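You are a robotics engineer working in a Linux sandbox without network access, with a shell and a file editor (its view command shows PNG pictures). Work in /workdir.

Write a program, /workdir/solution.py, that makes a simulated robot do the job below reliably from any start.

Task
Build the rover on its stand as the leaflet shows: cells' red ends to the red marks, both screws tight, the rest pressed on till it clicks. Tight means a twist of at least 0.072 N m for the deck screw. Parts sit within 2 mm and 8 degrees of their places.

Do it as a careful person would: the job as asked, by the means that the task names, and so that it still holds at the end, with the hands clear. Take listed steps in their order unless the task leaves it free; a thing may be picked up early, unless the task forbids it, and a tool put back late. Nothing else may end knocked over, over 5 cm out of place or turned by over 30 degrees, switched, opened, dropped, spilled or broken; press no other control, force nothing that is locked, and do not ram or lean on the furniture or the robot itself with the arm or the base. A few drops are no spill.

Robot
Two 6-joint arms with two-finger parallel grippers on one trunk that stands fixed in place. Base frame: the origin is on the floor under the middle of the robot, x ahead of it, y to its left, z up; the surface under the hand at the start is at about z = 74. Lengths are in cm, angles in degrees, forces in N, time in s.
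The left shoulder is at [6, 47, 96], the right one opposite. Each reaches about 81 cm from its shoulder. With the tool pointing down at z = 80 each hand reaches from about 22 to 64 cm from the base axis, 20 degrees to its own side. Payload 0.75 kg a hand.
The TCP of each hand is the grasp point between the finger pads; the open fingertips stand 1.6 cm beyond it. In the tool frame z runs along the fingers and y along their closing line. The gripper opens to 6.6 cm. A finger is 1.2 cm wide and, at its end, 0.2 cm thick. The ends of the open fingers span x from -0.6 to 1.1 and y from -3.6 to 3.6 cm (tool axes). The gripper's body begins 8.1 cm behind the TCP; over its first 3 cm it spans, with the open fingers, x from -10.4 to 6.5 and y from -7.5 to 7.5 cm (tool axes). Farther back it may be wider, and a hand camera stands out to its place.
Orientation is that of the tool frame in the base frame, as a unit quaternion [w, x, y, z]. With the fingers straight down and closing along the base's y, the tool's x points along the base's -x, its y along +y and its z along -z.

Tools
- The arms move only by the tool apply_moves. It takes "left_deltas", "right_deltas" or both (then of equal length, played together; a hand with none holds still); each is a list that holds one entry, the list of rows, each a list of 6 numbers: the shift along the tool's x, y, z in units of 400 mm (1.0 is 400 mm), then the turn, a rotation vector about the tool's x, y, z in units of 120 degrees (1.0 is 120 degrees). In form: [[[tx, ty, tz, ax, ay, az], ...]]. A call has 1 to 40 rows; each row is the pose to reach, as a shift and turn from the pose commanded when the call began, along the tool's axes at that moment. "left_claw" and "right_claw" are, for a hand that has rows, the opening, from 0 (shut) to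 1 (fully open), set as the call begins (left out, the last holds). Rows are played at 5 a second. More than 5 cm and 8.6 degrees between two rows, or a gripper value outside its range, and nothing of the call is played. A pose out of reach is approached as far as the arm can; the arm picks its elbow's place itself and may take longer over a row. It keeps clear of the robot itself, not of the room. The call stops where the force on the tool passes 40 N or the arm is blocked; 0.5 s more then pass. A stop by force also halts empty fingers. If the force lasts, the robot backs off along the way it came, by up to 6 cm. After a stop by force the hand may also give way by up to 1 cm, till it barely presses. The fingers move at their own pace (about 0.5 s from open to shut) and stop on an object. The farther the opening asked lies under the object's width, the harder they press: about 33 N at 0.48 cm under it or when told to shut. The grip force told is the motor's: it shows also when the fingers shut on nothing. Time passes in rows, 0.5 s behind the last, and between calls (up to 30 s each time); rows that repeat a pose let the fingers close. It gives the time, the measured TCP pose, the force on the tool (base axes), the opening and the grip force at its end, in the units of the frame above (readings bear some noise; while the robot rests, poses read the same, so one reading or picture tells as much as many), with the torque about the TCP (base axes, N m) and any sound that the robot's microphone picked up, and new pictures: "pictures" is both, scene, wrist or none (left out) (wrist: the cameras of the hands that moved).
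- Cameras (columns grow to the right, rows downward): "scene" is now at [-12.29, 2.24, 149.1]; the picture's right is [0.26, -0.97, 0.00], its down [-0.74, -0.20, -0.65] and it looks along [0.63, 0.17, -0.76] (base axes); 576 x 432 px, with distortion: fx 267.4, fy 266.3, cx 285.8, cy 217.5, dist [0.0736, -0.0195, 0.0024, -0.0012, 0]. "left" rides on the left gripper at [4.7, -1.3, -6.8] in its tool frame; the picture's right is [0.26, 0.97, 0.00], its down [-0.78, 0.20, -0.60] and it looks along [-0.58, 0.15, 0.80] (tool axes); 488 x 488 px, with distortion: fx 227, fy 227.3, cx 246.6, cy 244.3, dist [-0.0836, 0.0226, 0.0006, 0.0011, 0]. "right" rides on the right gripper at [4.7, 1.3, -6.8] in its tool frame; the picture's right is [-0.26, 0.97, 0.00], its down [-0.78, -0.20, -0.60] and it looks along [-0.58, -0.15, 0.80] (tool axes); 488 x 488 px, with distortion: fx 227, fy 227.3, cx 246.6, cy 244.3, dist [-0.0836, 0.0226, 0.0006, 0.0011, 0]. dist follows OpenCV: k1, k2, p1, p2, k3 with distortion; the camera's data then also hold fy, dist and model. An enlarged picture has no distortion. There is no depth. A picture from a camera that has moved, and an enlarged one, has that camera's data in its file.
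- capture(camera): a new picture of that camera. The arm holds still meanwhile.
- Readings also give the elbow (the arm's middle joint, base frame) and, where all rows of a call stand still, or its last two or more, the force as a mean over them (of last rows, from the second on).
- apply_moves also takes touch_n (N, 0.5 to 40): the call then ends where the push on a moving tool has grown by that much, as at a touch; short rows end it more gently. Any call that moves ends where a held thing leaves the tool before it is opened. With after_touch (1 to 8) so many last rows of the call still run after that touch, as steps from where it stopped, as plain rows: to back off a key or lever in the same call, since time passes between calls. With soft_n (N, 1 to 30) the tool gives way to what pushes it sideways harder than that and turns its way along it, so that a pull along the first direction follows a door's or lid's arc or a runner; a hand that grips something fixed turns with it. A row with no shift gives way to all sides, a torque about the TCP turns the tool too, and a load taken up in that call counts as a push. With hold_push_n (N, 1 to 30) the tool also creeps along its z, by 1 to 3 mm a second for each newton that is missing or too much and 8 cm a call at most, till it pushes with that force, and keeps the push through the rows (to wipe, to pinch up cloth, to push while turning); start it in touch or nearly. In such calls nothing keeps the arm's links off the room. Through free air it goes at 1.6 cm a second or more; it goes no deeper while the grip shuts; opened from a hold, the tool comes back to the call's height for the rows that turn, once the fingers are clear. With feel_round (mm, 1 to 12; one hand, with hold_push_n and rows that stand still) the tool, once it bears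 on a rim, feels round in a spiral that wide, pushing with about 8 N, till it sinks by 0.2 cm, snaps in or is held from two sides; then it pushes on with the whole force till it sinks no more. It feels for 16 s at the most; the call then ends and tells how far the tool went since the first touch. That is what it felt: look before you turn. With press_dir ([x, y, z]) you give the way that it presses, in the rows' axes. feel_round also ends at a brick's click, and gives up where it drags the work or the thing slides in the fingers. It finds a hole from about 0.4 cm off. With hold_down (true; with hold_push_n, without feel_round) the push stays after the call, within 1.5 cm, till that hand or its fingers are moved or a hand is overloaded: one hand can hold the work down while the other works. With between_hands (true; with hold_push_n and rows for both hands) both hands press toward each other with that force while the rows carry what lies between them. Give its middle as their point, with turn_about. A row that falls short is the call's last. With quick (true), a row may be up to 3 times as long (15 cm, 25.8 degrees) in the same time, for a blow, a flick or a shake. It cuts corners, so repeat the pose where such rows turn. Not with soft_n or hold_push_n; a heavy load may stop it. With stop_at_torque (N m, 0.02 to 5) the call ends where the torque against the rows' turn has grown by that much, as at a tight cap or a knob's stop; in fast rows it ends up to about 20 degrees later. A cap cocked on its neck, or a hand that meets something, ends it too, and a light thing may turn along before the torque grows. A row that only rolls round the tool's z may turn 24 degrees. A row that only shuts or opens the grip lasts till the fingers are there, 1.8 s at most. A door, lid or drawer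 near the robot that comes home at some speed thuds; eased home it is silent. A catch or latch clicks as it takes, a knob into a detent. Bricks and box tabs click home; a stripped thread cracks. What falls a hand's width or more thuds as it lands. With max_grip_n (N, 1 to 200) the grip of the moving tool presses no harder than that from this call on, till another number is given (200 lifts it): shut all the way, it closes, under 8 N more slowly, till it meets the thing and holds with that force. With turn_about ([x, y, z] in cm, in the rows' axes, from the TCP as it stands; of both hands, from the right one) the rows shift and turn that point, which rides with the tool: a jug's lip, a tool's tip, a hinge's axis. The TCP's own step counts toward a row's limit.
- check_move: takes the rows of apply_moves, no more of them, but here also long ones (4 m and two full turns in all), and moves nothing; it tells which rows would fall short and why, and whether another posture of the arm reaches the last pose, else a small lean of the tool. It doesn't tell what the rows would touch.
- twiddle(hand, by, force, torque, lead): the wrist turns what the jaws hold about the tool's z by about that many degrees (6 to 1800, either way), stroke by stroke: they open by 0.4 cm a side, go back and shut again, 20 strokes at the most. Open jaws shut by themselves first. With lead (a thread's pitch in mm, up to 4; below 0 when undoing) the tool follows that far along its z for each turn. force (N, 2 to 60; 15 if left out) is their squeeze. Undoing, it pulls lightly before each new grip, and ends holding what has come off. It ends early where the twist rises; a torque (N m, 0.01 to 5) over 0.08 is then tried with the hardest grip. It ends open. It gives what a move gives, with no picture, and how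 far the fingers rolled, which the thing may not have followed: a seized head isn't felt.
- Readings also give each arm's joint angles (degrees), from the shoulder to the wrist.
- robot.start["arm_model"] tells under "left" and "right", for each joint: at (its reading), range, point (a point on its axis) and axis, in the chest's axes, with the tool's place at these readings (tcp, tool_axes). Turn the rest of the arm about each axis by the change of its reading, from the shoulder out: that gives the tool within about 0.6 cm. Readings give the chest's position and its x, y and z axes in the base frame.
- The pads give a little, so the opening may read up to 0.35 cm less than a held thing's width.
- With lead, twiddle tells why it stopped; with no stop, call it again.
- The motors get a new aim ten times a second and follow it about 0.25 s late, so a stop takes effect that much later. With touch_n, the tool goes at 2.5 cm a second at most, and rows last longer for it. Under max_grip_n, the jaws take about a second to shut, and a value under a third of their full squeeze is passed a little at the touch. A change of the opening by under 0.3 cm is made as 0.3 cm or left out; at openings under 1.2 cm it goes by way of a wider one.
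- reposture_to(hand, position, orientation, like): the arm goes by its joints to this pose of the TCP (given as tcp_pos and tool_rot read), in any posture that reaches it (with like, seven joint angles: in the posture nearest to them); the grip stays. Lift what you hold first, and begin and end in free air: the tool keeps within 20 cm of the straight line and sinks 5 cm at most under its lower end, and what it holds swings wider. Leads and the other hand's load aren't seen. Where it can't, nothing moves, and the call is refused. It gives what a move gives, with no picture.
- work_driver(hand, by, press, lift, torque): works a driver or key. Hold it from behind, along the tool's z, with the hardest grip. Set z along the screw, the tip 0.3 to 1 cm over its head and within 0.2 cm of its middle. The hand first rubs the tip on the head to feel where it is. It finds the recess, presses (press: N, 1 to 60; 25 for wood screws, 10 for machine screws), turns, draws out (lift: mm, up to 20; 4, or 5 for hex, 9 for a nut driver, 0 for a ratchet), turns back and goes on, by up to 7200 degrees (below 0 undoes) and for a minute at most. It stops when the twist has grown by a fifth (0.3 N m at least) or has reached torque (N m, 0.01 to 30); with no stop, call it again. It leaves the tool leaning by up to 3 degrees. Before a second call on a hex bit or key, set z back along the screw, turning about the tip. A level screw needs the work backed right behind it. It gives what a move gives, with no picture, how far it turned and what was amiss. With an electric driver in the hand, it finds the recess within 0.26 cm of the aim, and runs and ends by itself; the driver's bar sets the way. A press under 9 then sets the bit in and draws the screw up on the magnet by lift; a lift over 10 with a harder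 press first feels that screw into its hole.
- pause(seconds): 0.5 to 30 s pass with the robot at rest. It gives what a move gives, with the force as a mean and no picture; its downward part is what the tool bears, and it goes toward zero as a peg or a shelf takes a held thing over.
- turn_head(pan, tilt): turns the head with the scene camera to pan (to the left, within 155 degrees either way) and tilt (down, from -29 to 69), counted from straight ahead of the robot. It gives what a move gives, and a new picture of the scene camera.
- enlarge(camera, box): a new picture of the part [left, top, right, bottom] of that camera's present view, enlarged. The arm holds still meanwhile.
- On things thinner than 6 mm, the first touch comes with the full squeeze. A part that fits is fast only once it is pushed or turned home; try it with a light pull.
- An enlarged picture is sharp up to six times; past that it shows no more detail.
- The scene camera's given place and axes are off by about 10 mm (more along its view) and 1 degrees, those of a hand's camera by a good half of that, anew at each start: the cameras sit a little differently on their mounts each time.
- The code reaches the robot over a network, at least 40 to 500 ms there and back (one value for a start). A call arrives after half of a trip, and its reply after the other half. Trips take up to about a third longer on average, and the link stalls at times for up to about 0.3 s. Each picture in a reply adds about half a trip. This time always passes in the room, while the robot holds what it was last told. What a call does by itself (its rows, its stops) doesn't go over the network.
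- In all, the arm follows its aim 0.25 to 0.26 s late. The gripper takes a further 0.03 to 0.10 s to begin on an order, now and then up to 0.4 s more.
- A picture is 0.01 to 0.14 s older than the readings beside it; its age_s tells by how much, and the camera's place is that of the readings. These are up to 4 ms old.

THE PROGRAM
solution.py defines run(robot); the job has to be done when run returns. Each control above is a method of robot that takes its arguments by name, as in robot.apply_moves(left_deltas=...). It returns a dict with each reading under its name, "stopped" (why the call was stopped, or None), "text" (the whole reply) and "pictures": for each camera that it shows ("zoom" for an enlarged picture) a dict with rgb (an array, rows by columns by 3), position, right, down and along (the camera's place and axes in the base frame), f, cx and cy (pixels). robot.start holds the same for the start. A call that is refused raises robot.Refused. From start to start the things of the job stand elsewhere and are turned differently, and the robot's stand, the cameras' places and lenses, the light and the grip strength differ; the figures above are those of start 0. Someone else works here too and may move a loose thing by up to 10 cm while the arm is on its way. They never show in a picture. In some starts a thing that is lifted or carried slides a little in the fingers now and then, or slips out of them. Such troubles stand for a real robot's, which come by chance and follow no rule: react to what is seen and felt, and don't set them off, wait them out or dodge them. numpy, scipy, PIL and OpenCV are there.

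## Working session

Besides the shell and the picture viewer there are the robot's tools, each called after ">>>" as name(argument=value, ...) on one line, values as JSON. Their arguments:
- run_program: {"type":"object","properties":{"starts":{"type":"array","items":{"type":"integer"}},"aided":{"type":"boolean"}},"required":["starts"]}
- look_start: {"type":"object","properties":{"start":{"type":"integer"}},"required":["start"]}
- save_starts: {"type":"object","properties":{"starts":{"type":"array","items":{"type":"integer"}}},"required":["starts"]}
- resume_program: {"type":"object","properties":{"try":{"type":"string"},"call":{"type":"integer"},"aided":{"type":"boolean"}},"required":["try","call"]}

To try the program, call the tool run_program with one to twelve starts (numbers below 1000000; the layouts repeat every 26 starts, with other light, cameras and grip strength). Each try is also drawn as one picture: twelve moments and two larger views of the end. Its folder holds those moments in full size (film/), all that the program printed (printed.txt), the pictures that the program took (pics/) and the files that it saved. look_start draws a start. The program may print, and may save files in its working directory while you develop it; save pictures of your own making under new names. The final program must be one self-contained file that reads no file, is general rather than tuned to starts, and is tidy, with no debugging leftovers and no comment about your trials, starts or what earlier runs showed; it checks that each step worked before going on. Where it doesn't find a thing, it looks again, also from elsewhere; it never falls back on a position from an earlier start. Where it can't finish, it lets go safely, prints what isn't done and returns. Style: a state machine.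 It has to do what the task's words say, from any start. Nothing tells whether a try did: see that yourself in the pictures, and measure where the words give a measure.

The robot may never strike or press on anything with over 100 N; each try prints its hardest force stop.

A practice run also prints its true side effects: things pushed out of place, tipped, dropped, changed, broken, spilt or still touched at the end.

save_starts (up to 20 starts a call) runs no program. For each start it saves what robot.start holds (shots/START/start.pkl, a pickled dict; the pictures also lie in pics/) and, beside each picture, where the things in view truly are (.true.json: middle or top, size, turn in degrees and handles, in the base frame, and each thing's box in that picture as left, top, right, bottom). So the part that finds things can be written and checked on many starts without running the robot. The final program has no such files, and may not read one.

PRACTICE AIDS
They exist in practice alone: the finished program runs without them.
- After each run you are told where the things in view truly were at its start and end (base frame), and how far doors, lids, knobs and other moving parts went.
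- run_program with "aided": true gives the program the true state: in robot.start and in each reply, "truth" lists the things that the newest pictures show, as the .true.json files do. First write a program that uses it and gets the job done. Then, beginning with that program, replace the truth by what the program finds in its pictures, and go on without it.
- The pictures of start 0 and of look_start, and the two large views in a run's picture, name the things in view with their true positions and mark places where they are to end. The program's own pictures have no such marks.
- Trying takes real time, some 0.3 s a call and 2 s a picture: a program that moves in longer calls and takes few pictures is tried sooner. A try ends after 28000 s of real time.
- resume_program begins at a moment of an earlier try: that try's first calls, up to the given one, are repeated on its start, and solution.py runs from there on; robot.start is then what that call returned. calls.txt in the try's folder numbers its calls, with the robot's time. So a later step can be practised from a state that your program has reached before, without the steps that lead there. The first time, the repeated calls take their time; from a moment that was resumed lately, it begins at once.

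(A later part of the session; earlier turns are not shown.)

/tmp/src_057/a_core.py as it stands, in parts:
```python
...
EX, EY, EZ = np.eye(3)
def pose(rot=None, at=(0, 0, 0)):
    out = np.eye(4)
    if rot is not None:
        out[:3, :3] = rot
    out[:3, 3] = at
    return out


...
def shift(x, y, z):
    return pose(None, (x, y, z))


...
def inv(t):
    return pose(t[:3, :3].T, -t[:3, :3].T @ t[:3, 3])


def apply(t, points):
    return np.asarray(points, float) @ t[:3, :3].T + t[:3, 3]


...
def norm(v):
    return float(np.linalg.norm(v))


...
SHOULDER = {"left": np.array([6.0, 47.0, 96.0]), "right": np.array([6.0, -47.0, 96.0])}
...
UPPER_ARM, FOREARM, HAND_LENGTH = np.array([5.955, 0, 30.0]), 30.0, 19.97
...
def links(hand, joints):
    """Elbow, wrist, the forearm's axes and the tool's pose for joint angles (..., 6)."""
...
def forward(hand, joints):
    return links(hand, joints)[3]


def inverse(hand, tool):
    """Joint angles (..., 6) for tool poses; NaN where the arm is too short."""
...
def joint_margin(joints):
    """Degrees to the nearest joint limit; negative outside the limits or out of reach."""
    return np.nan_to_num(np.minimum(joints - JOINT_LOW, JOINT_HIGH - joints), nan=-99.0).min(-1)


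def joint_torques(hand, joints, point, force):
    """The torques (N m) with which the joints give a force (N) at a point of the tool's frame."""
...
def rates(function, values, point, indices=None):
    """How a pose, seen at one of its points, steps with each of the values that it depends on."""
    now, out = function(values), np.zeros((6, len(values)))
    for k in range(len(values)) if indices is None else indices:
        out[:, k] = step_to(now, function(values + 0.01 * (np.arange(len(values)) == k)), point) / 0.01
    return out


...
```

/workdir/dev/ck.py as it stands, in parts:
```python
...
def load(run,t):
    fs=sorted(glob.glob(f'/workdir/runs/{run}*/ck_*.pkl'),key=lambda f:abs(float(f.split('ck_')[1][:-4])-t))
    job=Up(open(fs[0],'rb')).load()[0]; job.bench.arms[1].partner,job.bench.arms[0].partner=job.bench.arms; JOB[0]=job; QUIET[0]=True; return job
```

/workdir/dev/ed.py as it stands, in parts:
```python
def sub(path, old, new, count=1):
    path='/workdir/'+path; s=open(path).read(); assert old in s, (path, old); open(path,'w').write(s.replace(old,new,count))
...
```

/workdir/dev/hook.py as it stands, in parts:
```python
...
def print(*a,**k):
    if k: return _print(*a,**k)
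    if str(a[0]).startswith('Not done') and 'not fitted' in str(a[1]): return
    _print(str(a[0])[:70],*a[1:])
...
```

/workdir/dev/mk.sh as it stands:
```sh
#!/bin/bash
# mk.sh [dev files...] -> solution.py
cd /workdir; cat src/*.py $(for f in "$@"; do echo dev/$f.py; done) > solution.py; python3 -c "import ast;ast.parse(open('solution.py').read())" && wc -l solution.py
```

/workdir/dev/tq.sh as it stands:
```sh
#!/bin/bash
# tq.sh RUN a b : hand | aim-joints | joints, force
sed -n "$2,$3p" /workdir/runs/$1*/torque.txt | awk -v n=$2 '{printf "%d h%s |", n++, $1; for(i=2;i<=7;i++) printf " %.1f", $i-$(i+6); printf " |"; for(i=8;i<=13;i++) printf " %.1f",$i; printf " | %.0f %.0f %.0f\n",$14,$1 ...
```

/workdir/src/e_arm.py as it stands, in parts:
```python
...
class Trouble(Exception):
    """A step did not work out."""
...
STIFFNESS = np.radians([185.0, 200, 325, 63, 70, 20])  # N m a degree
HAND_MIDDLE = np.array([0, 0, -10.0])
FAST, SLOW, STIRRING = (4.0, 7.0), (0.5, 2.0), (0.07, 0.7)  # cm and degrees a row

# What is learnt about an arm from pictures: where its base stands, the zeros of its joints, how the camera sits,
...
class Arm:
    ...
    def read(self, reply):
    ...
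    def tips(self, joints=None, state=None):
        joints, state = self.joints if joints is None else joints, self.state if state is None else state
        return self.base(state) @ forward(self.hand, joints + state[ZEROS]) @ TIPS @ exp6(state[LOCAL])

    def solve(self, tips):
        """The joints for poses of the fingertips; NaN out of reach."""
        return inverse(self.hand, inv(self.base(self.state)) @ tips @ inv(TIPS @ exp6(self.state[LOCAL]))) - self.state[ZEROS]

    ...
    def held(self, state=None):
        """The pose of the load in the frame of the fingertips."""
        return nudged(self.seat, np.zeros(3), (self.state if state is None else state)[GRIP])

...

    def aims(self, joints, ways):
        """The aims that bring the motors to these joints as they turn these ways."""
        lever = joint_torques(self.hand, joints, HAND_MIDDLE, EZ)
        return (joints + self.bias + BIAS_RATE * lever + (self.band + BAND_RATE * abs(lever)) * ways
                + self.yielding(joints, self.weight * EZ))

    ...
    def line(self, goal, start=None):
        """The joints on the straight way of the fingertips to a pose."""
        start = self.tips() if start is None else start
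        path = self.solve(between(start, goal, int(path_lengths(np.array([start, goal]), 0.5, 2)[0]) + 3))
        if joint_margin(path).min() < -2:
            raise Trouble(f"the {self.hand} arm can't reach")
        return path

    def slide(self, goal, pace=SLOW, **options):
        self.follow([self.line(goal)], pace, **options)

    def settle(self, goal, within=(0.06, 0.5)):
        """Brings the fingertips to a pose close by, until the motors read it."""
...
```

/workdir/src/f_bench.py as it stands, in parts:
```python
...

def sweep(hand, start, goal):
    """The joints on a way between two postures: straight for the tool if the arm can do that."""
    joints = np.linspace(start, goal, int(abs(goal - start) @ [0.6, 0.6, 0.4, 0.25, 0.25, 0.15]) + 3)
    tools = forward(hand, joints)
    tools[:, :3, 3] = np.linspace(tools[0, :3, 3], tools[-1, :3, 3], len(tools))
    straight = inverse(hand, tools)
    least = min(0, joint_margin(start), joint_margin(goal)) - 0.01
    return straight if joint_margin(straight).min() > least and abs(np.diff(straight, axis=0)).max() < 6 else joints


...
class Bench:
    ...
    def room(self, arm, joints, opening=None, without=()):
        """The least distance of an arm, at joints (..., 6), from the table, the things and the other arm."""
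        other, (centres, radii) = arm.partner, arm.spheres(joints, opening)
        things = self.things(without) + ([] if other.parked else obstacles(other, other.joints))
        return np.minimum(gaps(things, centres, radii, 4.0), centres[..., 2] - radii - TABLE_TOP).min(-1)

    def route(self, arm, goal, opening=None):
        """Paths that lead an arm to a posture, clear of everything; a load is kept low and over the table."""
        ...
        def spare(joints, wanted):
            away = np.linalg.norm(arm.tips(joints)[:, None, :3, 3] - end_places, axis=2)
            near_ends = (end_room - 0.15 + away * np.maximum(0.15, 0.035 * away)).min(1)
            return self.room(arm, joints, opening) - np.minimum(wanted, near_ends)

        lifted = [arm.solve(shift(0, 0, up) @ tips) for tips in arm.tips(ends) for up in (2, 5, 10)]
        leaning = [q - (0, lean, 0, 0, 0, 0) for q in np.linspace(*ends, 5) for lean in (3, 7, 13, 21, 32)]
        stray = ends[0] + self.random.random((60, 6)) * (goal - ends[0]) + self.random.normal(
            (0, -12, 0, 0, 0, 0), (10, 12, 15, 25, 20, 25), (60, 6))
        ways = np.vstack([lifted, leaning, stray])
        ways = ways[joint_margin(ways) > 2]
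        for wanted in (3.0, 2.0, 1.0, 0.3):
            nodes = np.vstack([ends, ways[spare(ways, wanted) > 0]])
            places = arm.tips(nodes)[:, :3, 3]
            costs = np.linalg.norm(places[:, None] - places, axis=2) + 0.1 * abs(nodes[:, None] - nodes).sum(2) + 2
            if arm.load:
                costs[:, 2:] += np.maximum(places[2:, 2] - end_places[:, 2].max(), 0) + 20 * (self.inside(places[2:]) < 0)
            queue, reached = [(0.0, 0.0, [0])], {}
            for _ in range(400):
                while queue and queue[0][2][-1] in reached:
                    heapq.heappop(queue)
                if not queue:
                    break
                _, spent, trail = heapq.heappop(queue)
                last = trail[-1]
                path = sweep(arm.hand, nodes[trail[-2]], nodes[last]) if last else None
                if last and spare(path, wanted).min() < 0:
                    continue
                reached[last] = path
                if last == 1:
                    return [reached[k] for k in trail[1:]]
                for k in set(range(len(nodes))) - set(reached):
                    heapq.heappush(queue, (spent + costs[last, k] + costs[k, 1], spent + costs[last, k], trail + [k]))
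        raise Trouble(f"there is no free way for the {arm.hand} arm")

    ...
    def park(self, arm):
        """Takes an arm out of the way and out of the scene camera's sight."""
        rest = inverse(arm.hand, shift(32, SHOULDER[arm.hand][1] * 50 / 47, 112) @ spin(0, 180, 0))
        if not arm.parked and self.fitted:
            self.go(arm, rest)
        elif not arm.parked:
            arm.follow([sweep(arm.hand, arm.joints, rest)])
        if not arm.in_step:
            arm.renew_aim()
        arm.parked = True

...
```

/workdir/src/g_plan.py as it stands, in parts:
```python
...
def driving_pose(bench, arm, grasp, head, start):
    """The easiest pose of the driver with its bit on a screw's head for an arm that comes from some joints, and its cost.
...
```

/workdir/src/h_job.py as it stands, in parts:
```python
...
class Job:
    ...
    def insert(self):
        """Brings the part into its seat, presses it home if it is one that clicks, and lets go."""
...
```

```bash
cd /workdir; grep -n "HAND_LENGTH =\|^UPPER_ARM\|^JOINT_HIGH\|^MIRROR" src/a_core.py; sed -n '/^def rates/,/^$/p' src/*.py | head -8; python3 - <<'EOF'
exec(open('/workdir/dev/ed.py').read())
sub('src/e_arm.py','''HAND_MIDDLE = np.array([0, 0, -10.0])
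''','''HAND_MIDDLE = np.array([0, 0, -10.0])
ELBOW_WEIGHT, WRIST_WEIGHT, HAND_WEIGHT, MOST_MOMENT = 8.3, 4.3, 8.3, 11.5  # N, and N m that a shoulder can raise
''')
sub('src/e_arm.py','''    def aims(self, joints, ways):
''','''    def overloaded(self, joints):
        """Whether, at joints (..., 6), the arm and its load reach out too far for the shoulder to raise them."""
        moment = ELBOW_WEIGHT * np.linalg.norm((links(self.hand, joints)[0] - SHOULDER[self.hand])[..., :2], axis=-1) / 100
        for weight, point in ((WRIST_WEIGHT, -HAND_LENGTH * EZ), (HAND_WEIGHT, HAND_MIDDLE), (self.weight, 0 * EZ)):
            moment += joint_torques(self.hand, joints, point, -weight * EZ)[..., 1]
        return (moment > MOST_MOMENT) & bool(self.weight)

    def aims(self, joints, ways):
''')
sub('src/e_arm.py','''        """The joints on the straight way of the fingertips to a pose."""
''','''        """The joints on the straight way of the fingertips to a pose.

        What an overloaded shoulder can't do falls to the other joints, which tilts the load a little."""
''')
sub('src/e_arm.py','''            raise Trouble(f"the {self.hand} arm can't reach")
        return path
''','''            raise Trouble(f"the {self.hand} arm can't reach")
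        if self.overloaded(path[0]):
            slopes = rates(lambda joints: self.tips(joints) @ self.held(), path[0], np.zeros(3)) * np.repeat([30, 1], 3)[:, None]
            stand_in = np.insert(np.linalg.lstsq(np.delete(slopes, 1, 1), -slopes[:, 1])[0], 1, 1)
            path += np.outer(np.maximum.accumulate(path[:, 1]) - path[:, 1], stand_in)
        return path
''')
sub('src/f_bench.py','''def sweep(hand, start, goal):
    """The joints on a way between two postures: straight for the tool if the arm can do that."""
    joints = np.linspace(start, goal, int(abs(goal - start) @ [0.6, 0.6, 0.4, 0.25, 0.25, 0.15]) + 3)
    tools = forward(hand, joints)
    tools[:, :3, 3] = np.linspace(tools[0, :3, 3], tools[-1, :3, 3], len(tools))
    straight = inverse(hand, tools)
    least = min(0, joint_margin(start), joint_margin(goal)) - 0.01
    return straight if joint_margin(straight).min() > least and abs(np.diff(straight, axis=0)).max() < 6 else joints
''','''def sweep(arm, start, goal):
    """The joints on a way between two postures: straight for the tool if the arm can do that."""
    joints = np.linspace(start, goal, int(abs(goal - start) @ [0.6, 0.6, 0.4, 0.25, 0.25, 0.15]) + 3)
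    tools = forward(arm.hand, joints)
    tools[:, :3, 3] = np.linspace(tools[0, :3, 3], tools[-1, :3, 3], len(tools))
    straight = inverse(arm.hand, tools)
    least = min(0, joint_margin(start), joint_margin(goal)) - 0.01
    feasible = joint_margin(straight).min() > least and abs(np.diff(straight, axis=0)).max() < 6
    return straight if feasible and not overtaxes(arm, straight) else joints


def overtaxes(arm, path):
    """Whether a path asks an overloaded shoulder to rise."""
    return np.minimum(np.diff(path[:, 1]), 0) @ arm.overloaded(path[:-1]) < -0.3


def reliefs(joints):
    """Postures near one that overloads the shoulder: the elbow raises the hand, and the wrist swings it in."""
    return [(*joints[:2], joints[2] - rise, roll, pitch, joints[5] + joints[3] - roll) for rise in (3, 6, 10)
            for roll, pitch in [joints[3:5], *itertools.product((-90, 90), (45, 65, 85, 105))]]
''')
sub('src/f_bench.py','''        ways = np.vstack([lifted, leaning, stray])
''','''        ways = np.vstack([lifted, leaning, stray, *map(reliefs, ends[arm.overloaded(ends)])])
''')
sub('src/f_bench.py','''                path = sweep(arm.hand, nodes[trail[-2]], nodes[last]) if last else None
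                if last and spare(path, wanted).min() < 0:
''','''                path = sweep(arm, nodes[trail[-2]], nodes[last]) if last else None
                if last and ((wanted > 0.3 and overtaxes(arm, path)) or spare(path, wanted).min() < 0):
''')
sub('src/f_bench.py','sweep(arm.hand, arm.joints, rest)','sweep(arm, arm.joints, rest)')
EOF
grep -n "sweep(" src/*.py | cut -c1-120; cat > dev/t60.py <<'EOF'
exec(open('/workdir/dev/ck.py').read())
import time
def test(run):
  for f in sorted(glob.glob(f'/workdir/runs/{run}/ck_*'),key=lambda f:float(f.split('ck_')[1][:-4])):
    t=float(f.split('ck_')[1][:-4]); job=load(run,t); b=job.bench; arm=job.arm
    if arm.load is not b.driver or not arm.load: continue
    if job.slack_screws:
        head=apply(job.slack_screws[0].pose,.41*EZ); goal,c=driving_pose(b,arm,inv(arm.held()),head,arm.joints); q=arm.solve(shift(0,0,1.3)@goal@inv(arm.held()))
    else: q=arm.solve(shift(0,0,7.9)@b.driver.pose@inv(arm.held()))
    t0=time.time()
    try: P=b.route(arm,q)
    except Trouble as e: print(run,t,e); continue
    print(run,t,len(job.slack_screws),f'{time.time()-t0:.1f}s',arm.joints.round().astype(int),arm.overloaded(arm.joints))
    for p in P:
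        T=arm.tips(p)@arm.held(); print('    ->',p[-1].round().astype(int),'tax',overtaxes(arm,p),'room',b.room(arm,p).min().round(1),'z',T[:,2,3].max().round(),'tilt',round(np.degrees(np.arccos(T[:,2,2].min()))))
    if not job.slack_screws: break
for r in sys.argv[1:]: test(r)
EOF
python3 dev/t60.py 057_start18 047_start4 052_start16 047_start6
```

```text
99:MIRROR = {"left": np.array([-1.0, 1, 1, -1, 1, -1]), "right": np.ones(6)}
100:UPPER_ARM, FOREARM, HAND_LENGTH = np.array([5.955, 0, 30.0]), 30.0, 19.97
102:JOINT_HIGH = np.array([170.0, 69.5, 172, 165, 123, 170])
def rates(function, values, point, indices=None):
    """How a pose, seen at one of its points, steps with each of the values that it depends on."""
    now, out = function(values), np.zeros((6, len(values)))
    for k in range(len(values)) if indices is None else indices:
        out[:, k] = step_to(now, function(values + 0.01 * (np.arange(len(values)) == k)), point) / 0.01
    return out

src/f_bench.py:56:def sweep(arm, start, goal):
src/f_bench.py:272:                path = sweep(arm, nodes[trail[-2]], nodes[last]) if last else None
src/f_bench.py:294:            arm.follow([sweep(arm, arm.joints, rest)])
057_start18 1275.0 2 0.4s [ 46  35  86 -88  46 -66] False
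    -> [ 52  35  79 -84  40 -73] tax False room 0.8 z 85.0 tilt 2
    -> [ 65  42  64 -76  28 -89] tax False room 4.0 z 86.0 tilt 2
    -> [ 71  49  57 -72  22 -97] tax False room 1.3 z 86.0 tilt 2
057_start18 1357.6 1 0.1s [  71   50   55  -70   22 -101] True
    -> [  65   51   47  -56   21 -115] tax False room 0.9 z 86.0 tilt 2
    -> [  59   58   38  -43   20 -129] tax False room 1.3 z 86.0 tilt 2
057_start18 1372.4 1 0.1s [  64   49   54  -31   24 -103] True
    -> [  64   49   48  -31   24 -103] tax False room 1.0 z 87.0 tilt 35
    -> [  60   58   38  -45   20 -127] tax False room 1.3 z 87.0 tilt 35
057_start18 1476.1 0 0.4s [  60   59   37  -46   22 -127] True
    -> [  60   59   34  -46   22 -127] tax False room 1.7 z 85.0 tilt 3
    -> [ 60  59  34 -90 105 -83] tax False room 3.1 z 94.0 tilt 25
    -> [ 46  34  85 -86  46 -68] tax False room 1.5 z 94.0 tilt 25
047_start4 1612.9 2 0.1s [10 45 66 67 96 66] False
    -> [20 43 64 71 81 72] tax False room 0.6 z 84.0 tilt 6
    -> [40 44 61 79 50 84] tax False room 4.0 z 85.0 tilt 6
    -> [50 48 59 82 35 90] tax False room 1.3 z 85.0 tilt 4
047_start4 1695.6 1 0.0s [50 48 58 82 36 90] True
    -> [ 48  48  52  72  27 103] tax False room 2.0 z 87.0 tilt 2
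    -> [ 46  54  46  63  18 117] tax False room 1.3 z 87.0 tilt 2
047_start4 1708.7 1 2.0s [ 56  58  36 -26  33 -77] True
    -> [  56   56   43  -59   23 -111] tax True room 1.2 z 87.0 tilt 59
047_start4 1759.2 1 0.0s [  56   55   38  -45   27 -126] True
    -> [  56   56   44  -59   23 -110] tax False room 1.3 z 85.0 tilt 2
047_start4 1846.1 1 1.9s [  56   57   42  -57   24 -113] True
    -> [  56   56   43  -58   23 -111] tax True room 0.5 z 83.0 tilt 1
047_start4 1943.8 1 1.9s [  56   56   41  -52   26 -118] True
    -> [  54   54   45  -49   19 -122] tax True room 0.9 z 83.0 tilt 1
047_start4 2015.2 1 0.1s [10 44 66 66 96 65] False
    -> [10 41 66 66 96 65] tax False room 1.0 z 85.0 tilt 5
    -> [ 44  56  43  65  24 114] tax False room 1.3 z 85.0 tilt 11
047_start4 2078.3 1 0.1s [10 43 68 67 95 65] False
    -> [10 40 68 67 95 65] tax False room 1.2 z 85.0 tilt 5
    -> [ 44  56  43  65  24 114] tax False room 1.3 z 85.0 tilt 11
047_start4 2140.4 1 0.1s [10 44 68 68 96 65] False
    -> [10 41 68 68 96 65] tax False room 1.0 z 85.0 tilt 4
    -> [ 44  56  43  65  24 114] tax False room 1.3 z 85.0 tilt 10
047_start4 2204.4 1 0.1s [10 43 69 67 95 64] False
    -> [10 40 69 67 95 64] tax False room 1.2 z 85.0 tilt 5
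    -> [ 44  56  43  65  24 114] tax False room 1.3 z 85.0 tilt 11
047_start4 2267.8 1 0.1s [10 43 70 67 95 63] False
    -> [10 40 70 67 95 63] tax False room 1.0 z 85.0 tilt 4
    -> [ 44  56  43  65  24 114] tax False room 1.3 z 85.0 tilt 11
047_start4 2330.4 1 0.1s [10 42 70 67 95 64] False
    -> [10 39 70 67 95 64] tax False room 1.0 z 85.0 tilt 4
    -> [ 44  56  43  65  24 114] tax False room 1.3 z 85.0 tilt 11
047_start4 2392.4 1 0.1s [10 42 70 67 95 63] False
    -> [10 39 70 67 95 63] tax False room 1.0 z 85.0 tilt 4
    -> [ 44  56  43  65  24 114] tax False room 1.3 z 85.0 tilt 11
047_start4 2452.9 1 0.1s [10 41 72 67 95 63] False
    -> [10 38 72 67 95 63] tax False room 1.1 z 85.0 tilt 4
    -> [ 44  56  43  65  24 114] tax False room 1.3 z 85.0 tilt 11
047_start4 2516.0 1 0.1s [10 41 72 67 95 63] False
    -> [10 38 72 67 95 63] tax False room 1.2 z 85.0 tilt 5
    -> [ 44  56  43  65  24 114] tax False room 1.3 z 85.0 tilt 11
047_start4 2577.1 1 0.1s [10 40 74 67 94 63] False
    -> [10 37 74 67 94 63] tax False room 1.1 z 85.0 tilt 4
    -> [ 44  56  43  65  24 114] tax False room 1.3 z 85.0 tilt 11
047_start4 2643.3 1 0.1s [10 40 74 68 94 63] False
    -> [10 37 74 68 94 63] tax False room 1.1 z 85.0 tilt 3
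    -> [ 44  56  43  65  24 114] tax False room 1.3 z 85.0 tilt 11
047_start4 2701.6 1 0.1s [10 40 75 67 93 62] False
    -> [10 37 75 67 93 62] tax False room 0.9 z 84.0 tilt 4
    -> [ 44  56  43  65  24 114] tax False room 1.3 z 84.0 tilt 11
047_start4 2764.3 1 0.1s [10 39 76 67 93 62] False
    -> [10 36 76 67 93 62] tax False room 1.0 z 85.0 tilt 4
    -> [ 44  56  43  65  24 114] tax False room 1.3 z 85.0 tilt 11
047_start4 2824.8 1 0.1s [10 39 76 67 93 62] False
    -> [10 36 76 67 93 62] tax False room 0.9 z 84.0 tilt 3
    -> [ 44  56  43  65  24 114] tax False room 1.3 z 84.0 tilt 11
047_start4 2892.2 1 0.1s [10 39 77 67 93 61] False
    -> [10 36 77 67 93 61] tax False room 1.1 z 85.0 tilt 4
    -> [ 44  56  43  65  24 114] tax False room 1.3 z 85.0 tilt 11
047_start4 2948.3 1 0.1s [10 38 77 67 92 61] False
    -> [10 35 77 67 92 61] tax False room 1.2 z 85.0 tilt 4
    -> [ 44  56  43  65  24 114] tax False room 1.3 z 85.0 tilt 11
047_start4 3005.1 1 0.1s [10 38 78 67 92 61] False
    -> [10 35 78 67 92 61] tax False room 1.1 z 85.0 tilt 4
    -> [ 44  56  43  65  24 114] tax False room 1.3 z 85.0 tilt 11
047_start4 3065.8 1 0.1s [10 38 79 68 92 61] False
    -> [10 35 79 68 92 61] tax False room 1.3 z 85.0 tilt 4
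    -> [ 44  56  43  65  24 114] tax False room 1.3 z 85.0 tilt 11
047_start4 3121.1 1 0.1s [10 37 80 68 91 61] False
    -> [10 34 80 68 91 61] tax False room 1.0 z 84.0 tilt 4
    -> [ 44  56  43  65  24 114] tax False room 1.3 z 84.0 tilt 11
047_start4 3187.3 1 0.0s [  39    8  132 -149   32  -19] False
    -> [  39    4  131 -146   29  -23] tax False room 1.2 z 84.0 tilt 2
    -> [  56   56   43  -58   24 -111] tax False room 1.3 z 84.0 tilt 5
047_start4 3244.3 1 0.0s [  39    8  130 -142   29  -23] False
    -> [  44   16  110 -103   29 -110] tax False room 1.3 z 89.0 tilt 51
    -> [  56   56   43  -58   24 -111] tax False room 1.3 z 89.0 tilt 51
047_start4 3302.9 1 0.0s [  40    7  130 -140   28  -25] False
    -> [  40    4  129 -135   25  -31] tax False room 1.3 z 84.0 tilt 2
    -> [  56   56   43  -58   24 -111] tax False room 1.3 z 84.0 tilt 3
047_start4 3361.3 1 0.0s [  40    8  129 -140   29  -25] False
    -> [  40    5  128 -135   25  -31] tax False room 1.2 z 84.0 tilt 2
    -> [  56   56   43  -58   24 -111] tax False room 1.3 z 84.0 tilt 3
047_start4 3422.6 1 0.0s [  40    8  129 -140   28  -25] False
    -> [ 56  28  85 -64  32 -47] tax False room 1.2 z 88.0 tilt 43
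    -> [  56   56   43  -58   24 -111] tax False room 1.3 z 88.0 tilt 43
047_start4 3508.1 1 0.0s [  40    8  129 -137   29  -27] False
    -> [  53   27   90  -86   32 -106] tax False room 1.3 z 87.0 tilt 31
    -> [  56   56   43  -58   24 -111] tax False room 1.3 z 87.0 tilt 31
047_start4 3573.6 1 0.0s [  41    8  129 -135   29  -28] False
    -> [  41    5  128 -130   26  -34] tax False room 1.2 z 84.0 tilt 2
    -> [  56   56   43  -58   24 -111] tax False room 1.3 z 84.0 tilt 2
047_start4 3631.4 1 0.0s [  42    8  129 -132   32  -30] False
    -> [  42    5  128 -127   29  -35] tax False room 1.2 z 84.0 tilt 1
    -> [  56   56   43  -58   24 -111] tax False room 1.3 z 84.0 tilt 2
047_start4 3698.7 1 0.0s [  42    9  128 -128   32  -33] False
    -> [  42    6  127 -123   29  -39] tax False room 1.1 z 84.0 tilt 2
    -> [  56   56   43  -58   24 -111] tax False room 1.3 z 84.0 tilt 2
047_start4 3798.0 1 0.1s [  43    9  128 -125   33  -35] False
    -> [  43    6  127 -121   31  -41] tax False room 1.4 z 85.0 tilt 2
    -> [  56   56   43  -58   24 -111] tax False room 1.3 z 85.0 tilt 2
047_start4 3851.1 1 0.1s [  43    9  127 -122   33  -37] False
    -> [  43    6  126 -117   31  -44] tax False room 1.4 z 84.0 tilt 2
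    -> [  56   56   43  -58   24 -112] tax False room 1.3 z 84.0 tilt 3
047_start4 3927.9 1 0.1s [  44    9  128 -121   34  -37] False
    -> [  43    6  126 -116   32  -43] tax False room 1.1 z 84.0 tilt 2
    -> [  56   56   43  -58   24 -112] tax False room 1.3 z 84.0 tilt 3
047_start4 3986.6 1 0.1s [  44    9  127 -120   34  -38] False
    -> [  44    7  126 -115   32  -44] tax False room 1.1 z 84.0 tilt 2
    -> [  56   56   43  -58   24 -112] tax False room 1.3 z 84.0 tilt 3
047_start4 4046.4 1 0.1s [  45   10  127 -118   35  -39] False
    -> [  45    7  126 -114   33  -45] tax False room 1.1 z 84.0 tilt 2
    -> [  56   56   43  -58   24 -112] tax False room 1.3 z 84.0 tilt 3
047_start4 4106.6 1 0.1s [  43   10  128 -126   35  -34] False
    -> [  43    7  127 -121   33  -39] tax False room 1.1 z 84.0 tilt 1
    -> [  56   56   43  -58   24 -112] tax False room 1.3 z 84.0 tilt 3
047_start4 4175.5 1 0.1s [10 41 73 68 95 63] False
    -> [10 38 73 68 95 63] tax False room 1.2 z 85.0 tilt 2
    -> [ 44  56  43  65  24 114] tax False room 1.3 z 85.0 tilt 11
047_start4 4235.9 1 0.1s [10 41 73 67 95 63] False
    -> [10 38 73 67 95 63] tax False room 1.3 z 85.0 tilt 3
    -> [ 44  56  43  65  24 114] tax False room 1.3 z 85.0 tilt 11
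047_start4 4299.1 1 0.1s [10 41 73 67 95 64] False
    -> [10 38 73 67 95 64] tax False room 1.1 z 85.0 tilt 3
    -> [ 44  56  43  65  24 114] tax False room 1.3 z 85.0 tilt 11
047_start4 4359.1 1 0.1s [10 40 74 67 94 63] False
    -> [10 37 74 67 94 63] tax False room 1.1 z 85.0 tilt 3
    -> [ 44  56  43  65  24 114] tax False room 1.3 z 85.0 tilt 11
052_start16 1149.0 2 0.1s [  52   21  111 -102   49  -51] False
    -> [ 64  17 101 -86  31 -74] tax False room 1.3 z 87.0 tilt 7
    -> [ 72  42  71 -93  23 -79] tax False room 1.3 z 87.0 tilt 7
052_start16 1225.3 1 0.0s [ 73  43  68 -89  28 -81] False
    -> [ 67  44  61 -82  25 -89] tax False room 1.9 z 87.0 tilt 3
    -> [ 61  51  54 -76  23 -97] tax False room 1.3 z 87.0 tilt 3
052_start16 1303.5 0 0.2s [  61   52   53  -74   25 -100] True
    -> [ 61  52  50 -90  85 -84] tax False room 0.3 z 90.0 tilt 19
    -> [  53   19  112 -100   49  -51] tax False room 1.6 z 90.0 tilt 19
047_start6 1428.4 2 0.1s [ 51  14 122 -97  59 -51] False
    -> [ 57  16 112 -96  53 -58] tax False room 1.3 z 85.0 tilt 3
    -> [ 68  28  91 -94  43 -70] tax False room 4.0 z 86.0 tilt 3
    -> [ 73  36  81 -94  38 -76] tax False room 1.3 z 86.0 tilt 3
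047_start6 1516.2 1 0.0s [52 35 82 95 34 65] False
    -> [48 36 76 91 32 71] tax False room 1.9 z 87.0 tilt 3
    -> [44 42 70 87 29 77] tax False room 1.3 z 87.0 tilt 3
047_start6 1611.5 0 0.3s [40 49 57 77 47 83] True
    -> [40 49 54 90 65 69] tax False room 1.9 z 91.0 tilt 16
    -> [ 46  14  92 -38  63  27] tax False room 4.0 z 100.0 tilt 96
    -> [ 52  13 122 -95  60 -53] tax False room 1.6 z 100.0 tilt 96
```

```bash
cd /workdir; cat dev/e22.py; dev/mk.sh hook e22
```

```text
_adv=Job.advance
def advance(self):
    _adv(self)
Job.advance=advance
3119 solution.py
```

>>> resume_program(try="057_start18", call=594)

```text
start 18: the program ran to its end; ended at 1578 s after 136 calls; force stops 0; side effects: none; picture: runs/059_start18/film.png
truly, at the start (base frame, cm): gear motor middle [37.5, 32.4, 75.1], turned -172.0 degrees; gear motor middle [33.9, 5.4, 75.1], turned -152.0 degrees; battery cell middle [30.4, 29.3, 74.9], turned 70.0 degrees; battery cell middle [48.0, 46.4, 74.9], turned 166.0 degrees; rover deck middle [44.4, -2.8, 76.0], turned 89.0 degrees; motor clip middle [28.2, 37.4, 74.6], turned -173.0 degrees; motor clip middle [57.2, -2.0, 74.6], turned -107.0 degrees; front bumper middle [48.3, 54.5, 74.8], turned 10.0 degrees; deck screw middle [42.1, -15.8, 74.4], turned 164.0 degrees; deck screw middle [44.2, 6.0, 74.4], turned -123.0 degrees; rover controller middle [36.4, 52.1, 74.8], turned 162.0 degrees; motor shield middle [58.1, 49.1, 74.9], turned 77.0 degrees; sonar sensor middle [54.4, 28.3, 74.7], turned 174.0 degrees; lamp dome middle [44.6, 10.9, 74.6], turned -74.0 degrees; rover antenna middle [46.7, 37.6, 74.8], turned 124.0 degrees; rover wheel middle [46.4, 29.2, 77.0], turned -168.0 degrees
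truly, at the end (base frame, cm): gear motor middle [46.3, 23.3, 77.9], turned 180.0 degrees; gear motor middle [46.3, 14.7, 77.9], turned 179.0 degrees; battery cell middle [38.3, 19.0, 77.7], turned -91.0 degrees; battery cell middle [41.4, 19.0, 77.7], turned 90.0 degrees; rover deck middle [42.7, 19.0, 80.8], turned -90.0 degrees; motor clip middle [44.5, 15.4, 78.2], turned 90.0 degrees; motor clip middle [44.6, 22.6, 78.2], turned 90.0 degrees; front bumper middle [35.5, 19.0, 77.6], turned -90.0 degrees; deck screw middle [49.1, 17.9, 80.3], turned -9.0 degrees; deck screw middle [36.2, 20.8, 80.3], turned 18.0 degrees; rover controller middle [43.3, 19.0, 81.6], turned -91.0 degrees; motor shield middle [58.1, 49.1, 74.9], turned 77.0 degrees; sonar sensor middle [54.4, 28.3, 74.7], turned 174.0 degrees; lamp dome middle [44.6, 10.9, 74.6], turned -74.0 degrees; rover antenna middle [46.7, 37.6, 74.8], turned 124.0 degrees; rover wheel middle [46.4, 29.2, 77.0], turned -168.0 degrees
```

```bash
cd /workdir; grep -v "^   #" runs/059_start18/notes.txt | sed -n 1,62p | cut -c1-130; dev/tq.sh 059_start18 1 95 | grep h1 | awk 'NR%2==0' | cut -c1-100 | sed -n 1,34p
```

```text
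resumed /workdir/runs/057_start18/ck_1275.0.pkl 1275.0 [array([ 0.  , -0.02,  0.01]), array([0.01, 0.  , 0.01])]
CK call 594
choose t0 w530 controller
drive t0 w530 controller
  watch 1 [-0.01 -0.04 -0.01 -0.03 -0.01  0.02] [-0.85  0.19  0.5 ]
  watch 2 [-0.02  0.   -0.01  0.01  0.03 -0.02] [-0.59 -0.64  0.5 ]
  hold 17 [ 0.36 -0.48  4.2 ] 28
 R 4: m [  7   2 -26] 0.3 F [0 1 3] g 4.16 33.5  #15
 R 8: m [  1   1 -41] 0.1 F [ 0 -2 11] g 4.16 32.9  #15
 R 12: m [ 12 -10 -62] 0.7 F [-1 -5 12] g 4.16 32.8  #15
 R 12: m [ 15 -10 -91] 0.9 F [-2 -1 13] g 4.16 33.2  #15
   > 626 apply_moves heard: click
 R 12: m [  9  -9 -97] 1.6 F [-2 -3 14] g 4.16 32.7 click #15
 R 12: m [  7  -5 -98] 1.7 F [ 1  2 15] g 4.16 32.9 click #15
  draw 0.07 [0.01 0.   0.15] [  3.6   7.9 -17.4]
  draw 0.13 [0.04 0.36 1.52] [ 5.2 18.4 -9.6]
  drawn 2.2829230208885205 [-0.32  0.48  2.19] [-1.7 -8.1 -5. ]
CK call 634
choose t1372 w618 controller
drive t1372 w618 controller
  watch 1 [-0.03 -0.03 -0.12  0.05  0.11  0.06] [-0.86 -0.16  0.49]
  watch 2 [-0.06 -0.01  0.03  0.01  0.07  0.25] [ 0.16 -0.86  0.49]
  hold 22 [-3.97 -3.64  0.32] 40
 R 4: m [ -6  -9 -43] 0.3 F [2 6 4] g 4.16 32.8  #27
 R 8: m [  0 -20 -56] 0.4 F [ -4 -10   9] g 4.16 33.0  #27
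 R 12: m [  3 -27 -84] 0.5 F [ 1  3 12] g 4.16 32.5  #27
   > 668 apply_moves heard: click
 R 12: m [ -1 -28 -97] 0.9 F [ 2  9 14] g 4.16 33.2 click #27
 R 12: m [ -1 -27 -98] 0.9 F [ 1  6 14] g 4.16 32.8 click #27
  draw 0.07 [-0.15  0.3   1.61] [  8.1  20.6 -10.7]
  drawn 2.2764271495226067 [-0.04  0.09  2.41] [-4.8 -9.8 -4.1]
CK call 675
choose t1470 w681 controller
return_driver t1470 w681 controller
 R aim [0 0 0]: m [  5   2 672] 0.3 F [ 4  3 -8] g 4.16 33.0 click #37
 R 5.92: m [ -3   1 592] 0.2 F [1 2 0] g 4.16 33.4 click #37
 R 5.17: m [ -6   5 537] 0.3 F [0 1 3] g 4.16 33.1 click #37
 R 0: m [ 1  3 -4] 0.2 F [-3 -4  6] g 4.16 32.9 click #37
CK call 697
choose t1506 w698 controller
pick t1506 w698 controller left cost 0.0 direct True controller tilt 0>0 w3.8 at [35. 52. 75.]
carry t1534 w707 controller
insert t1548 w715 controller
 R aim [0 0 0]: m [ 8  6 98] 0.1 F [ 3 -2 -4] g 3.69 31.2  #44
 R 0.15: m [-4  0 44] 0.3 F [-4  2  6] g 3.69 31.2  #44
 R stir0.07: m [-7 -8 18] 0.3 F [-3  0  1] g 3.69 31.5  #44
 R 0.15: m [-6 -7 19] 0.2 F [10 -9 -3] g 3.69 31.6  #44
 R 0: m [-7 -8  4] 0.4 F [-4  2  6] g 3.69 31.0  #44
 R 8: m [-8 -7 -1] 0.4 F [ 5 -3 13] g 3.69 31.4  #44
 R 13: m [-9 -8 -4] 0.3 F [ 7 -2 18] g 3.69 31.3  #44
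   > 727 apply_moves heard: snap
 R 16: m [ -8  -7 -13] 0.4 F [ 0  2 20] g 3.69 31.4 snap #44
2 h1 | -0.2 -1.0 -0.6 -1.3 -0.5 0.9 | 71.0 48.6 56.4 -70.2 21.1 -98.9 | -4 -12 -0
12 h1 | 0.2 -2.5 -0.6 -1.1 -0.1 0.7 | 71.0 49.4 56.3 -71.6 21.2 -97.8 | 0 -1 -4
14 h1 | 0.2 -2.5 -0.7 1.3 0.2 -1.6 | 71.0 49.4 57.4 -74.1 20.8 -94.9 | 3 11 -5
16 h1 | 0.0 -0.8 -0.1 -0.9 -0.2 0.8 | 70.9 49.4 57.1 -74.0 20.5 -94.9 | 0 -0 -0
18 h1 | 0.1 0.5 0.2 1.3 0.3 -1.2 | 70.9 49.8 57.5 -75.7 20.5 -93.1 | -0 -2 11
20 h1 | -0.1 1.2 0.8 -0.3 0.1 1.1 | 71.1 50.2 57.4 -75.0 20.7 -94.3 | -2 -1 13
22 h1 | -0.2 1.3 0.9 0.2 0.1 1.6 | 71.2 50.4 57.4 -76.7 20.6 -93.6 | 1 2 15
24 h1 | -0.0 -4.9 -0.8 -1.3 -0.3 1.1 | 71.2 50.3 57.0 -74.5 20.7 -95.9 | 4 8 -17
26 h1 | 0.1 -2.4 -1.4 0.9 0.2 -1.2 | 71.6 49.9 52.8 -61.0 23.0 -110.2 | -2 -8 -5
31 h1 | 0.1 -1.3 -0.4 0.4 0.0 -0.4 | 60.2 59.1 36.5 -48.9 21.8 -123.4 | 1 1 -1
33 h1 | 0.1 -2.6 -0.6 0.1 -0.2 -0.4 | 60.2 59.0 36.4 -47.2 22.4 -124.8 | -2 -3 -3
42 h1 | 0.1 -0.9 -1.0 -0.5 0.2 0.2 | 60.2 59.1 37.4 -48.5 21.9 -123.3 | -6 -13 -0
44 h1 | -0.0 -2.6 -0.8 -0.2 -0.2 -0.1 | 60.2 59.5 37.0 -48.8 22.4 -123.2 | -2 -5 -4
46 h1 | 0.0 -1.0 -0.6 0.2 -0.1 -0.5 | 60.2 59.6 38.1 -50.9 21.4 -120.8 | 1 3 -1
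48 h1 | -0.1 0.7 0.4 -0.1 0.6 0.1 | 60.3 59.8 38.0 -50.6 21.6 -121.3 | -4 -10 9
50 h1 | -0.3 1.6 0.8 0.1 0.8 0.6 | 60.5 60.1 38.2 -51.7 21.4 -120.7 | 2 9 14
52 h1 | 0.2 -2.4 -0.5 -1.2 -0.1 1.0 | 60.4 59.9 38.3 -51.1 21.3 -121.3 | -2 -3 -4
54 h1 | -0.0 -2.4 -1.1 -0.6 0.2 0.4 | 60.4 59.0 35.6 -44.1 23.6 -129.0 | -5 -10 -4
59 h1 | 0.0 -0.7 -0.1 -0.6 0.2 0.0 | 45.6 35.4 84.6 -85.4 46.1 -67.0 | 2 3 1
61 h1 | 0.2 -0.7 -0.8 -0.9 0.4 0.6 | 45.8 35.7 84.3 -85.1 46.7 -67.5 | -8 -9 -2
63 h1 | -0.0 -3.3 -0.3 -0.3 0.5 0.1 | 45.8 35.7 84.4 -85.3 46.5 -67.2 | 4 3 -8
65 h1 | 0.1 -0.6 0.1 -0.9 0.1 0.4 | 45.8 37.2 84.6 -86.8 46.6 -64.4 | 0 1 3
67 h1 | 0.1 -0.2 -0.1 0.3 0.0 -0.3 | 45.9 43.2 85.4 -93.2 47.0 -55.3 | -3 -4 6
69 h1 | 0.1 -1.5 -0.2 -0.3 0.1 0.2 | 45.9 43.2 85.3 -93.0 47.1 -55.4 | -3 -4 0
71 h1 | -0.3 -1.6 0.5 0.2 0.1 -0.3 | -6.3 -17.3 96.3 0.1 100.9 -6.3 | 8 -0 5
```

```bash
cd /workdir; dev/mk.sh hook
```

```text
3115 solution.py
```

>>> run_program(starts=[21,22,23,24])

```text
start 21: the program ran to its end; ended at 3108 s after 1378 calls; force stops 0; side effects: none; picture: runs/060_start21/film.png
truly, at the start (base frame, cm): gear motor middle [42.7, 17.7, 75.1], turned 159.0 degrees; gear motor middle [34.2, -8.3, 75.1], turned -176.0 degrees; battery cell middle [38.8, 35.9, 74.9], turned 91.0 degrees; battery cell middle [51.3, 12.7, 74.9], turned 175.0 degrees; rover deck middle [46.4, -19.7, 76.0], turned -84.0 degrees; motor clip middle [33.8, 10.6, 74.6], turned 67.0 degrees; motor clip middle [62.5, -8.6, 74.6], turned 89.0 degrees; front bumper middle [76.2, 28.4, 74.8], turned -163.0 degrees; deck screw middle [33.9, -18.4, 74.3], turned -54.0 degrees; deck screw middle [38.6, -4.0, 74.4], turned -148.0 degrees; rover controller middle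 [51.0, 31.8, 74.8], turned -170.0 degrees; motor shield middle [50.3, 39.5, 74.9], turned -172.0 degrees; sonar sensor middle [60.2, 9.0, 74.7], turned -1.0 degrees; lamp dome middle [50.3, -32.2, 74.6], turned -76.0 degrees; lamp dome middle [61.7, 13.5, 74.6], turned -108.0 degrees; rover antenna middle [34.3, 1.4, 74.8], turned 4.0 degrees
truly, at the end (base frame, cm): gear motor middle [51.4, 8.2, 77.9], turned 180.0 degrees; gear motor middle [51.3, -0.3, 77.9], turned 180.0 degrees; battery cell middle [46.4, 4.0, 77.7], turned 90.0 degrees; battery cell middle [43.3, 3.9, 78.1], turned -90.0 degrees; rover deck middle [47.7, 3.9, 80.8], turned -90.0 degrees; motor clip middle [49.6, 7.5, 78.2], turned 90.0 degrees; motor clip middle [49.6, 0.3, 78.2], turned 89.0 degrees; front bumper middle [40.5, 4.0, 77.6], turned -90.0 degrees; deck screw middle [41.2, 5.8, 80.4], turned 164.0 degrees; deck screw middle [54.1, 2.8, 80.3], turned 37.0 degrees; rover controller middle [48.3, 3.9, 81.6], turned -91.0 degrees; motor shield middle [48.0, 3.9, 82.7], turned -91.0 degrees; sonar sensor middle [42.4, 4.0, 82.4], turned -90.0 degrees; lamp dome middle [50.3, -32.2, 74.6], turned -76.0 degrees; lamp dome middle [58.1, 5.4, 74.7], turned -22.0 degrees; rover antenna middle [52.5, 3.9, 83.8], turned 90.0 degrees
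pick: the left arm was stopped: stopped in row 9 (left hand): the held
set_down: the left arm was stopped: stopped in row 6 (left hand): the 
insert: the rover can't be made out
pick: the grip on the red dome is 0.0 cm wide, which doesn't fit
choose: there is no way to bring the red dome to its place
choose: there is no way to bring the red dome to its place
pick: the grip on the red dome is 0.0 cm wide, which doesn't fit
hunt: the red dome is nowhere to be seen
hunt: the red dome is nowhere to be seen
choose: there is no way to bring the red dome to its place
choose: there is no way to bring the red dome to its place
choose: there is no way to bring the red dome to its place
hunt: the red dome is nowhere to be seen

start 22: the program ran to its end; ended at 3177 s after 1291 calls; force stops 0; side effects: none; picture: runs/060_start22/film.png
truly, at the start (base frame, cm): gear motor middle [29.9, -4.8, 75.1], turned -174.0 degrees; gear motor middle [34.5, -28.0, 75.1], turned 177.0 degrees; battery cell middle [29.2, 10.8, 74.9], turned -75.0 degrees; battery cell middle [53.8, 12.0, 74.9], turned 180.0 degrees; rover deck middle [51.8, -32.8, 75.6], turned -65.0 degrees; motor clip middle [55.7, 26.5, 74.6], turned 41.0 degrees; motor clip middle [54.9, -10.5, 74.6], turned 24.0 degrees; front bumper middle [46.7, 12.8, 74.8], turned -89.0 degrees; deck screw middle [30.1, -16.8, 74.4], turned -138.0 degrees; rover controller middle [40.3, 26.2, 74.8], turned 34.0 degrees; motor shield middle [61.6, 14.8, 74.9], turned -108.0 degrees; sonar sensor middle [48.5, 27.1, 74.7], turned -23.0 degrees; lamp dome middle [30.3, -12.8, 74.6], turned -133.0 degrees; lamp dome middle [63.7, -40.8, 74.6], turned -101.0 degrees; rover antenna middle [39.2, 19.1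, 74.8], turned -46.0 degrees; rover wheel middle [53.1, -0.3, 77.0], turned 149.0 degrees
truly, at the end (base frame, cm): gear motor middle [46.4, -6.8, 77.9], turned 179.0 degrees; gear motor middle [46.4, -15.4, 77.9], turned 180.0 degrees; battery cell middle [41.4, -11.0, 77.7], turned 90.0 degrees; battery cell middle [38.4, -11.0, 77.7], turned -91.0 degrees; rover deck middle [42.8, -11.1, 80.8], turned -90.0 degrees; motor clip middle [44.6, -14.7, 78.2], turned 90.0 degrees; motor clip middle [44.7, -7.5, 78.2], turned 89.0 degrees; front bumper middle [35.6, -11.0, 77.6], turned -91.0 degrees; deck screw middle [49.1, -12.2, 80.3], turned -106.0 degrees; deck screw middle [36.3, -9.2, 80.4], turned -11.0 degrees; rover controller middle [43.4, -11.1, 81.6], turned -90.0 degrees; motor shield middle [43.1, -11.1, 82.7], turned -90.0 degrees; sonar sensor middle [37.5, -11.0, 82.4], turned -90.0 degrees; lamp dome middle [39.4, -9.0, 81.8], turned 31.0 degrees; lamp dome middle [39.3, -13.0, 81.8], turned -106.0 degrees; rover antenna middle [47.6, -11.1, 83.8], turned 98.0 degrees
pick: the deck is not where it was
watch: the rover can't be made out
insert: the rover can't be made out
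watch: the rover can't be made out
insert: the rover can't be made out
insert: the left arm can't reach
check: the screw is not in its place
pick: the screw is not where it was
pick: the screw is not where it was
pick: the screw is not where it was
pick: the right arm can't reach
pick: the grip on the shield is 3.74 cm wide, which doesn't fit

start 23: the program ran to its end; ended at 2335 s after 1041 calls; force stops 0; side effects: none; picture: runs/060_start23/film.png
truly, at the start (base frame, cm): gear motor middle [39.5, 16.1, 75.1], turned 161.0 degrees; gear motor middle [50.6, -5.9, 75.1], turned -163.0 degrees; battery cell middle [30.5, 24.4, 74.9], turned 80.0 degrees; battery cell middle [61.6, 18.7, 74.9], turned 121.0 degrees; rover deck middle [42.2, -18.5, 76.0], turned -90.0 degrees; motor clip middle [46.9, 37.2, 74.6], turned 89.0 degrees; motor clip middle [30.4, -4.9, 74.6], turned -7.0 degrees; front bumper middle [62.7, 30.3, 74.8], turned -79.0 degrees; deck screw middle [41.2, -8.1, 74.3], turned -151.0 degrees; deck screw middle [30.4, 5.3, 74.4], turned -168.0 degrees; rover controller middle [52.2, 29.8, 74.8], turned -49.0 degrees; motor shield middle [29.1, 11.7, 74.9], turned 59.0 degrees; sonar sensor middle [56.2, 37.7, 74.7], turned -179.0 degrees; lamp dome middle [59.1, -16.4, 74.6], turned -113.0 degrees; lamp dome middle [55.3, 3.1, 74.6], turned 149.0 degrees; rover antenna middle [37.2, 41.4, 74.8], turned 58.0 degrees
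truly, at the end (base frame, cm): gear motor middle [46.4, 8.3, 77.9], turned 180.0 degrees; gear motor middle [46.4, -0.4, 77.9], turned 180.0 degrees; battery cell middle [41.4, 3.9, 77.7], turned 90.0 degrees; battery cell middle [38.3, 3.9, 77.7], turned -91.0 degrees; rover deck middle [42.7, 3.9, 80.8], turned -90.0 degrees; motor clip middle [44.7, 7.5, 78.2], turned 89.0 degrees; motor clip middle [44.6, 0.3, 78.2], turned 90.0 degrees; front bumper middle [35.6, 4.0, 77.6], turned -90.0 degrees; deck screw middle [49.1, 2.8, 80.3], turned -29.0 degrees; deck screw middle [36.3, 5.8, 80.4], turned -172.0 degrees; rover controller middle [43.3, 3.9, 81.6], turned -90.0 degrees; motor shield middle [43.0, 3.9, 82.7], turned 89.0 degrees; sonar sensor middle [37.4, 3.9, 82.4], turned -90.0 degrees; lamp dome middle [39.3, 5.9, 81.8], turned 79.0 degrees; lamp dome middle [39.3, 1.9, 81.8], turned -89.0 degrees; rover antenna middle [47.5, 3.9, 83.8], turned 54.0 degrees
pick: the grip on the cell is 0.0 cm wide, which doesn't fit
carry: the left arm was stopped: stopped in row 10 (left hand): the he

start 24: the program did not end by itself; ended at 1509 s after 699 calls; force stops 0; side effects: none; picture: runs/060_start24/film.png
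truly, at the start (base frame, cm): gear motor middle [35.2, 5.6, 75.1], turned -147.0 degrees; gear motor middle [34.4, -16.8, 75.1], turned -177.0 degrees; battery cell middle [34.0, 28.2, 74.9], turned -152.0 degrees; battery cell middle [62.0, -8.1, 74.9], turned -81.0 degrees; rover deck middle [47.9, -27.4, 75.8], turned -91.0 degrees; motor clip middle [65.4, 14.7, 74.6], turned 122.0 degrees; motor clip middle [34.1, -28.1, 74.6], turned 43.0 degrees; front bumper middle [49.8, 18.5, 74.8], turned -88.0 degrees; deck screw middle [41.0, -15.3, 74.3], turned -60.0 degrees; deck screw middle [66.8, -7.5, 74.3], turned 16.0 degrees; rover controller middle [64.1, 31.6, 74.8], turned 27.0 degrees; motor shield middle [55.2, 16.4, 74.9], turned -64.0 degrees; sonar sensor middle [56.5, 29.6, 74.7], turned 170.0 degrees; lamp dome middle [66.3, -20.5, 74.6], turned -7.0 degrees; lamp dome middle [47.9, -18.9, 74.6], turned 103.0 degrees; rover antenna middle [49.6, 29.2, 74.8], turned 87.0 degrees
truly, at the end (base frame, cm): gear motor middle [51.3, -1.7, 77.9], turned -180.0 degrees; gear motor middle [51.4, -10.2, 77.9], turned -180.0 degrees; battery cell middle [46.3, -6.0, 77.7], turned 90.0 degrees; battery cell middle [68.2, -7.0, 74.9], turned -82.0 degrees; rover deck middle [47.9, -27.4, 75.8], turned -91.0 degrees; motor clip middle [49.5, -2.4, 78.2], turned 91.0 degrees; motor clip middle [49.6, -9.6, 78.2], turned 90.0 degrees; front bumper middle [49.8, 18.5, 74.8], turned -88.0 degrees; deck screw middle [41.0, -15.3, 74.3], turned -60.0 degrees; deck screw middle [50.2, -38.7, 74.3], turned 25.0 degrees; rover controller middle [64.1, 31.6, 74.8], turned 27.0 degrees; motor shield middle [55.2, 16.4, 74.9], turned -64.0 degrees; sonar sensor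 middle [56.5, 29.6, 74.7], turned 170.0 degrees; lamp dome middle [66.3, -20.5, 74.6], turned -7.0 degrees; lamp dome middle [47.9, -18.9, 74.6], turned 103.0 degrees; rover antenna middle [49.6, 29.2, 74.8], turned 87.0 degrees
pick: the screw is not where it was
pick: the right arm was stopped: stopped in row 2 (right hand): the he
choose: there is no way to bring the cell to its place
hunt: the cell is nowhere to be seen
choose: there is no way to bring the cell to its place
choose: there is no way to bring the cell to its place
hunt: the cell is nowhere to be seen
choose: there is no way to bring the cell to its place
choose: there is no way to bring the cell to its place
pick: the cell is not where it was
```

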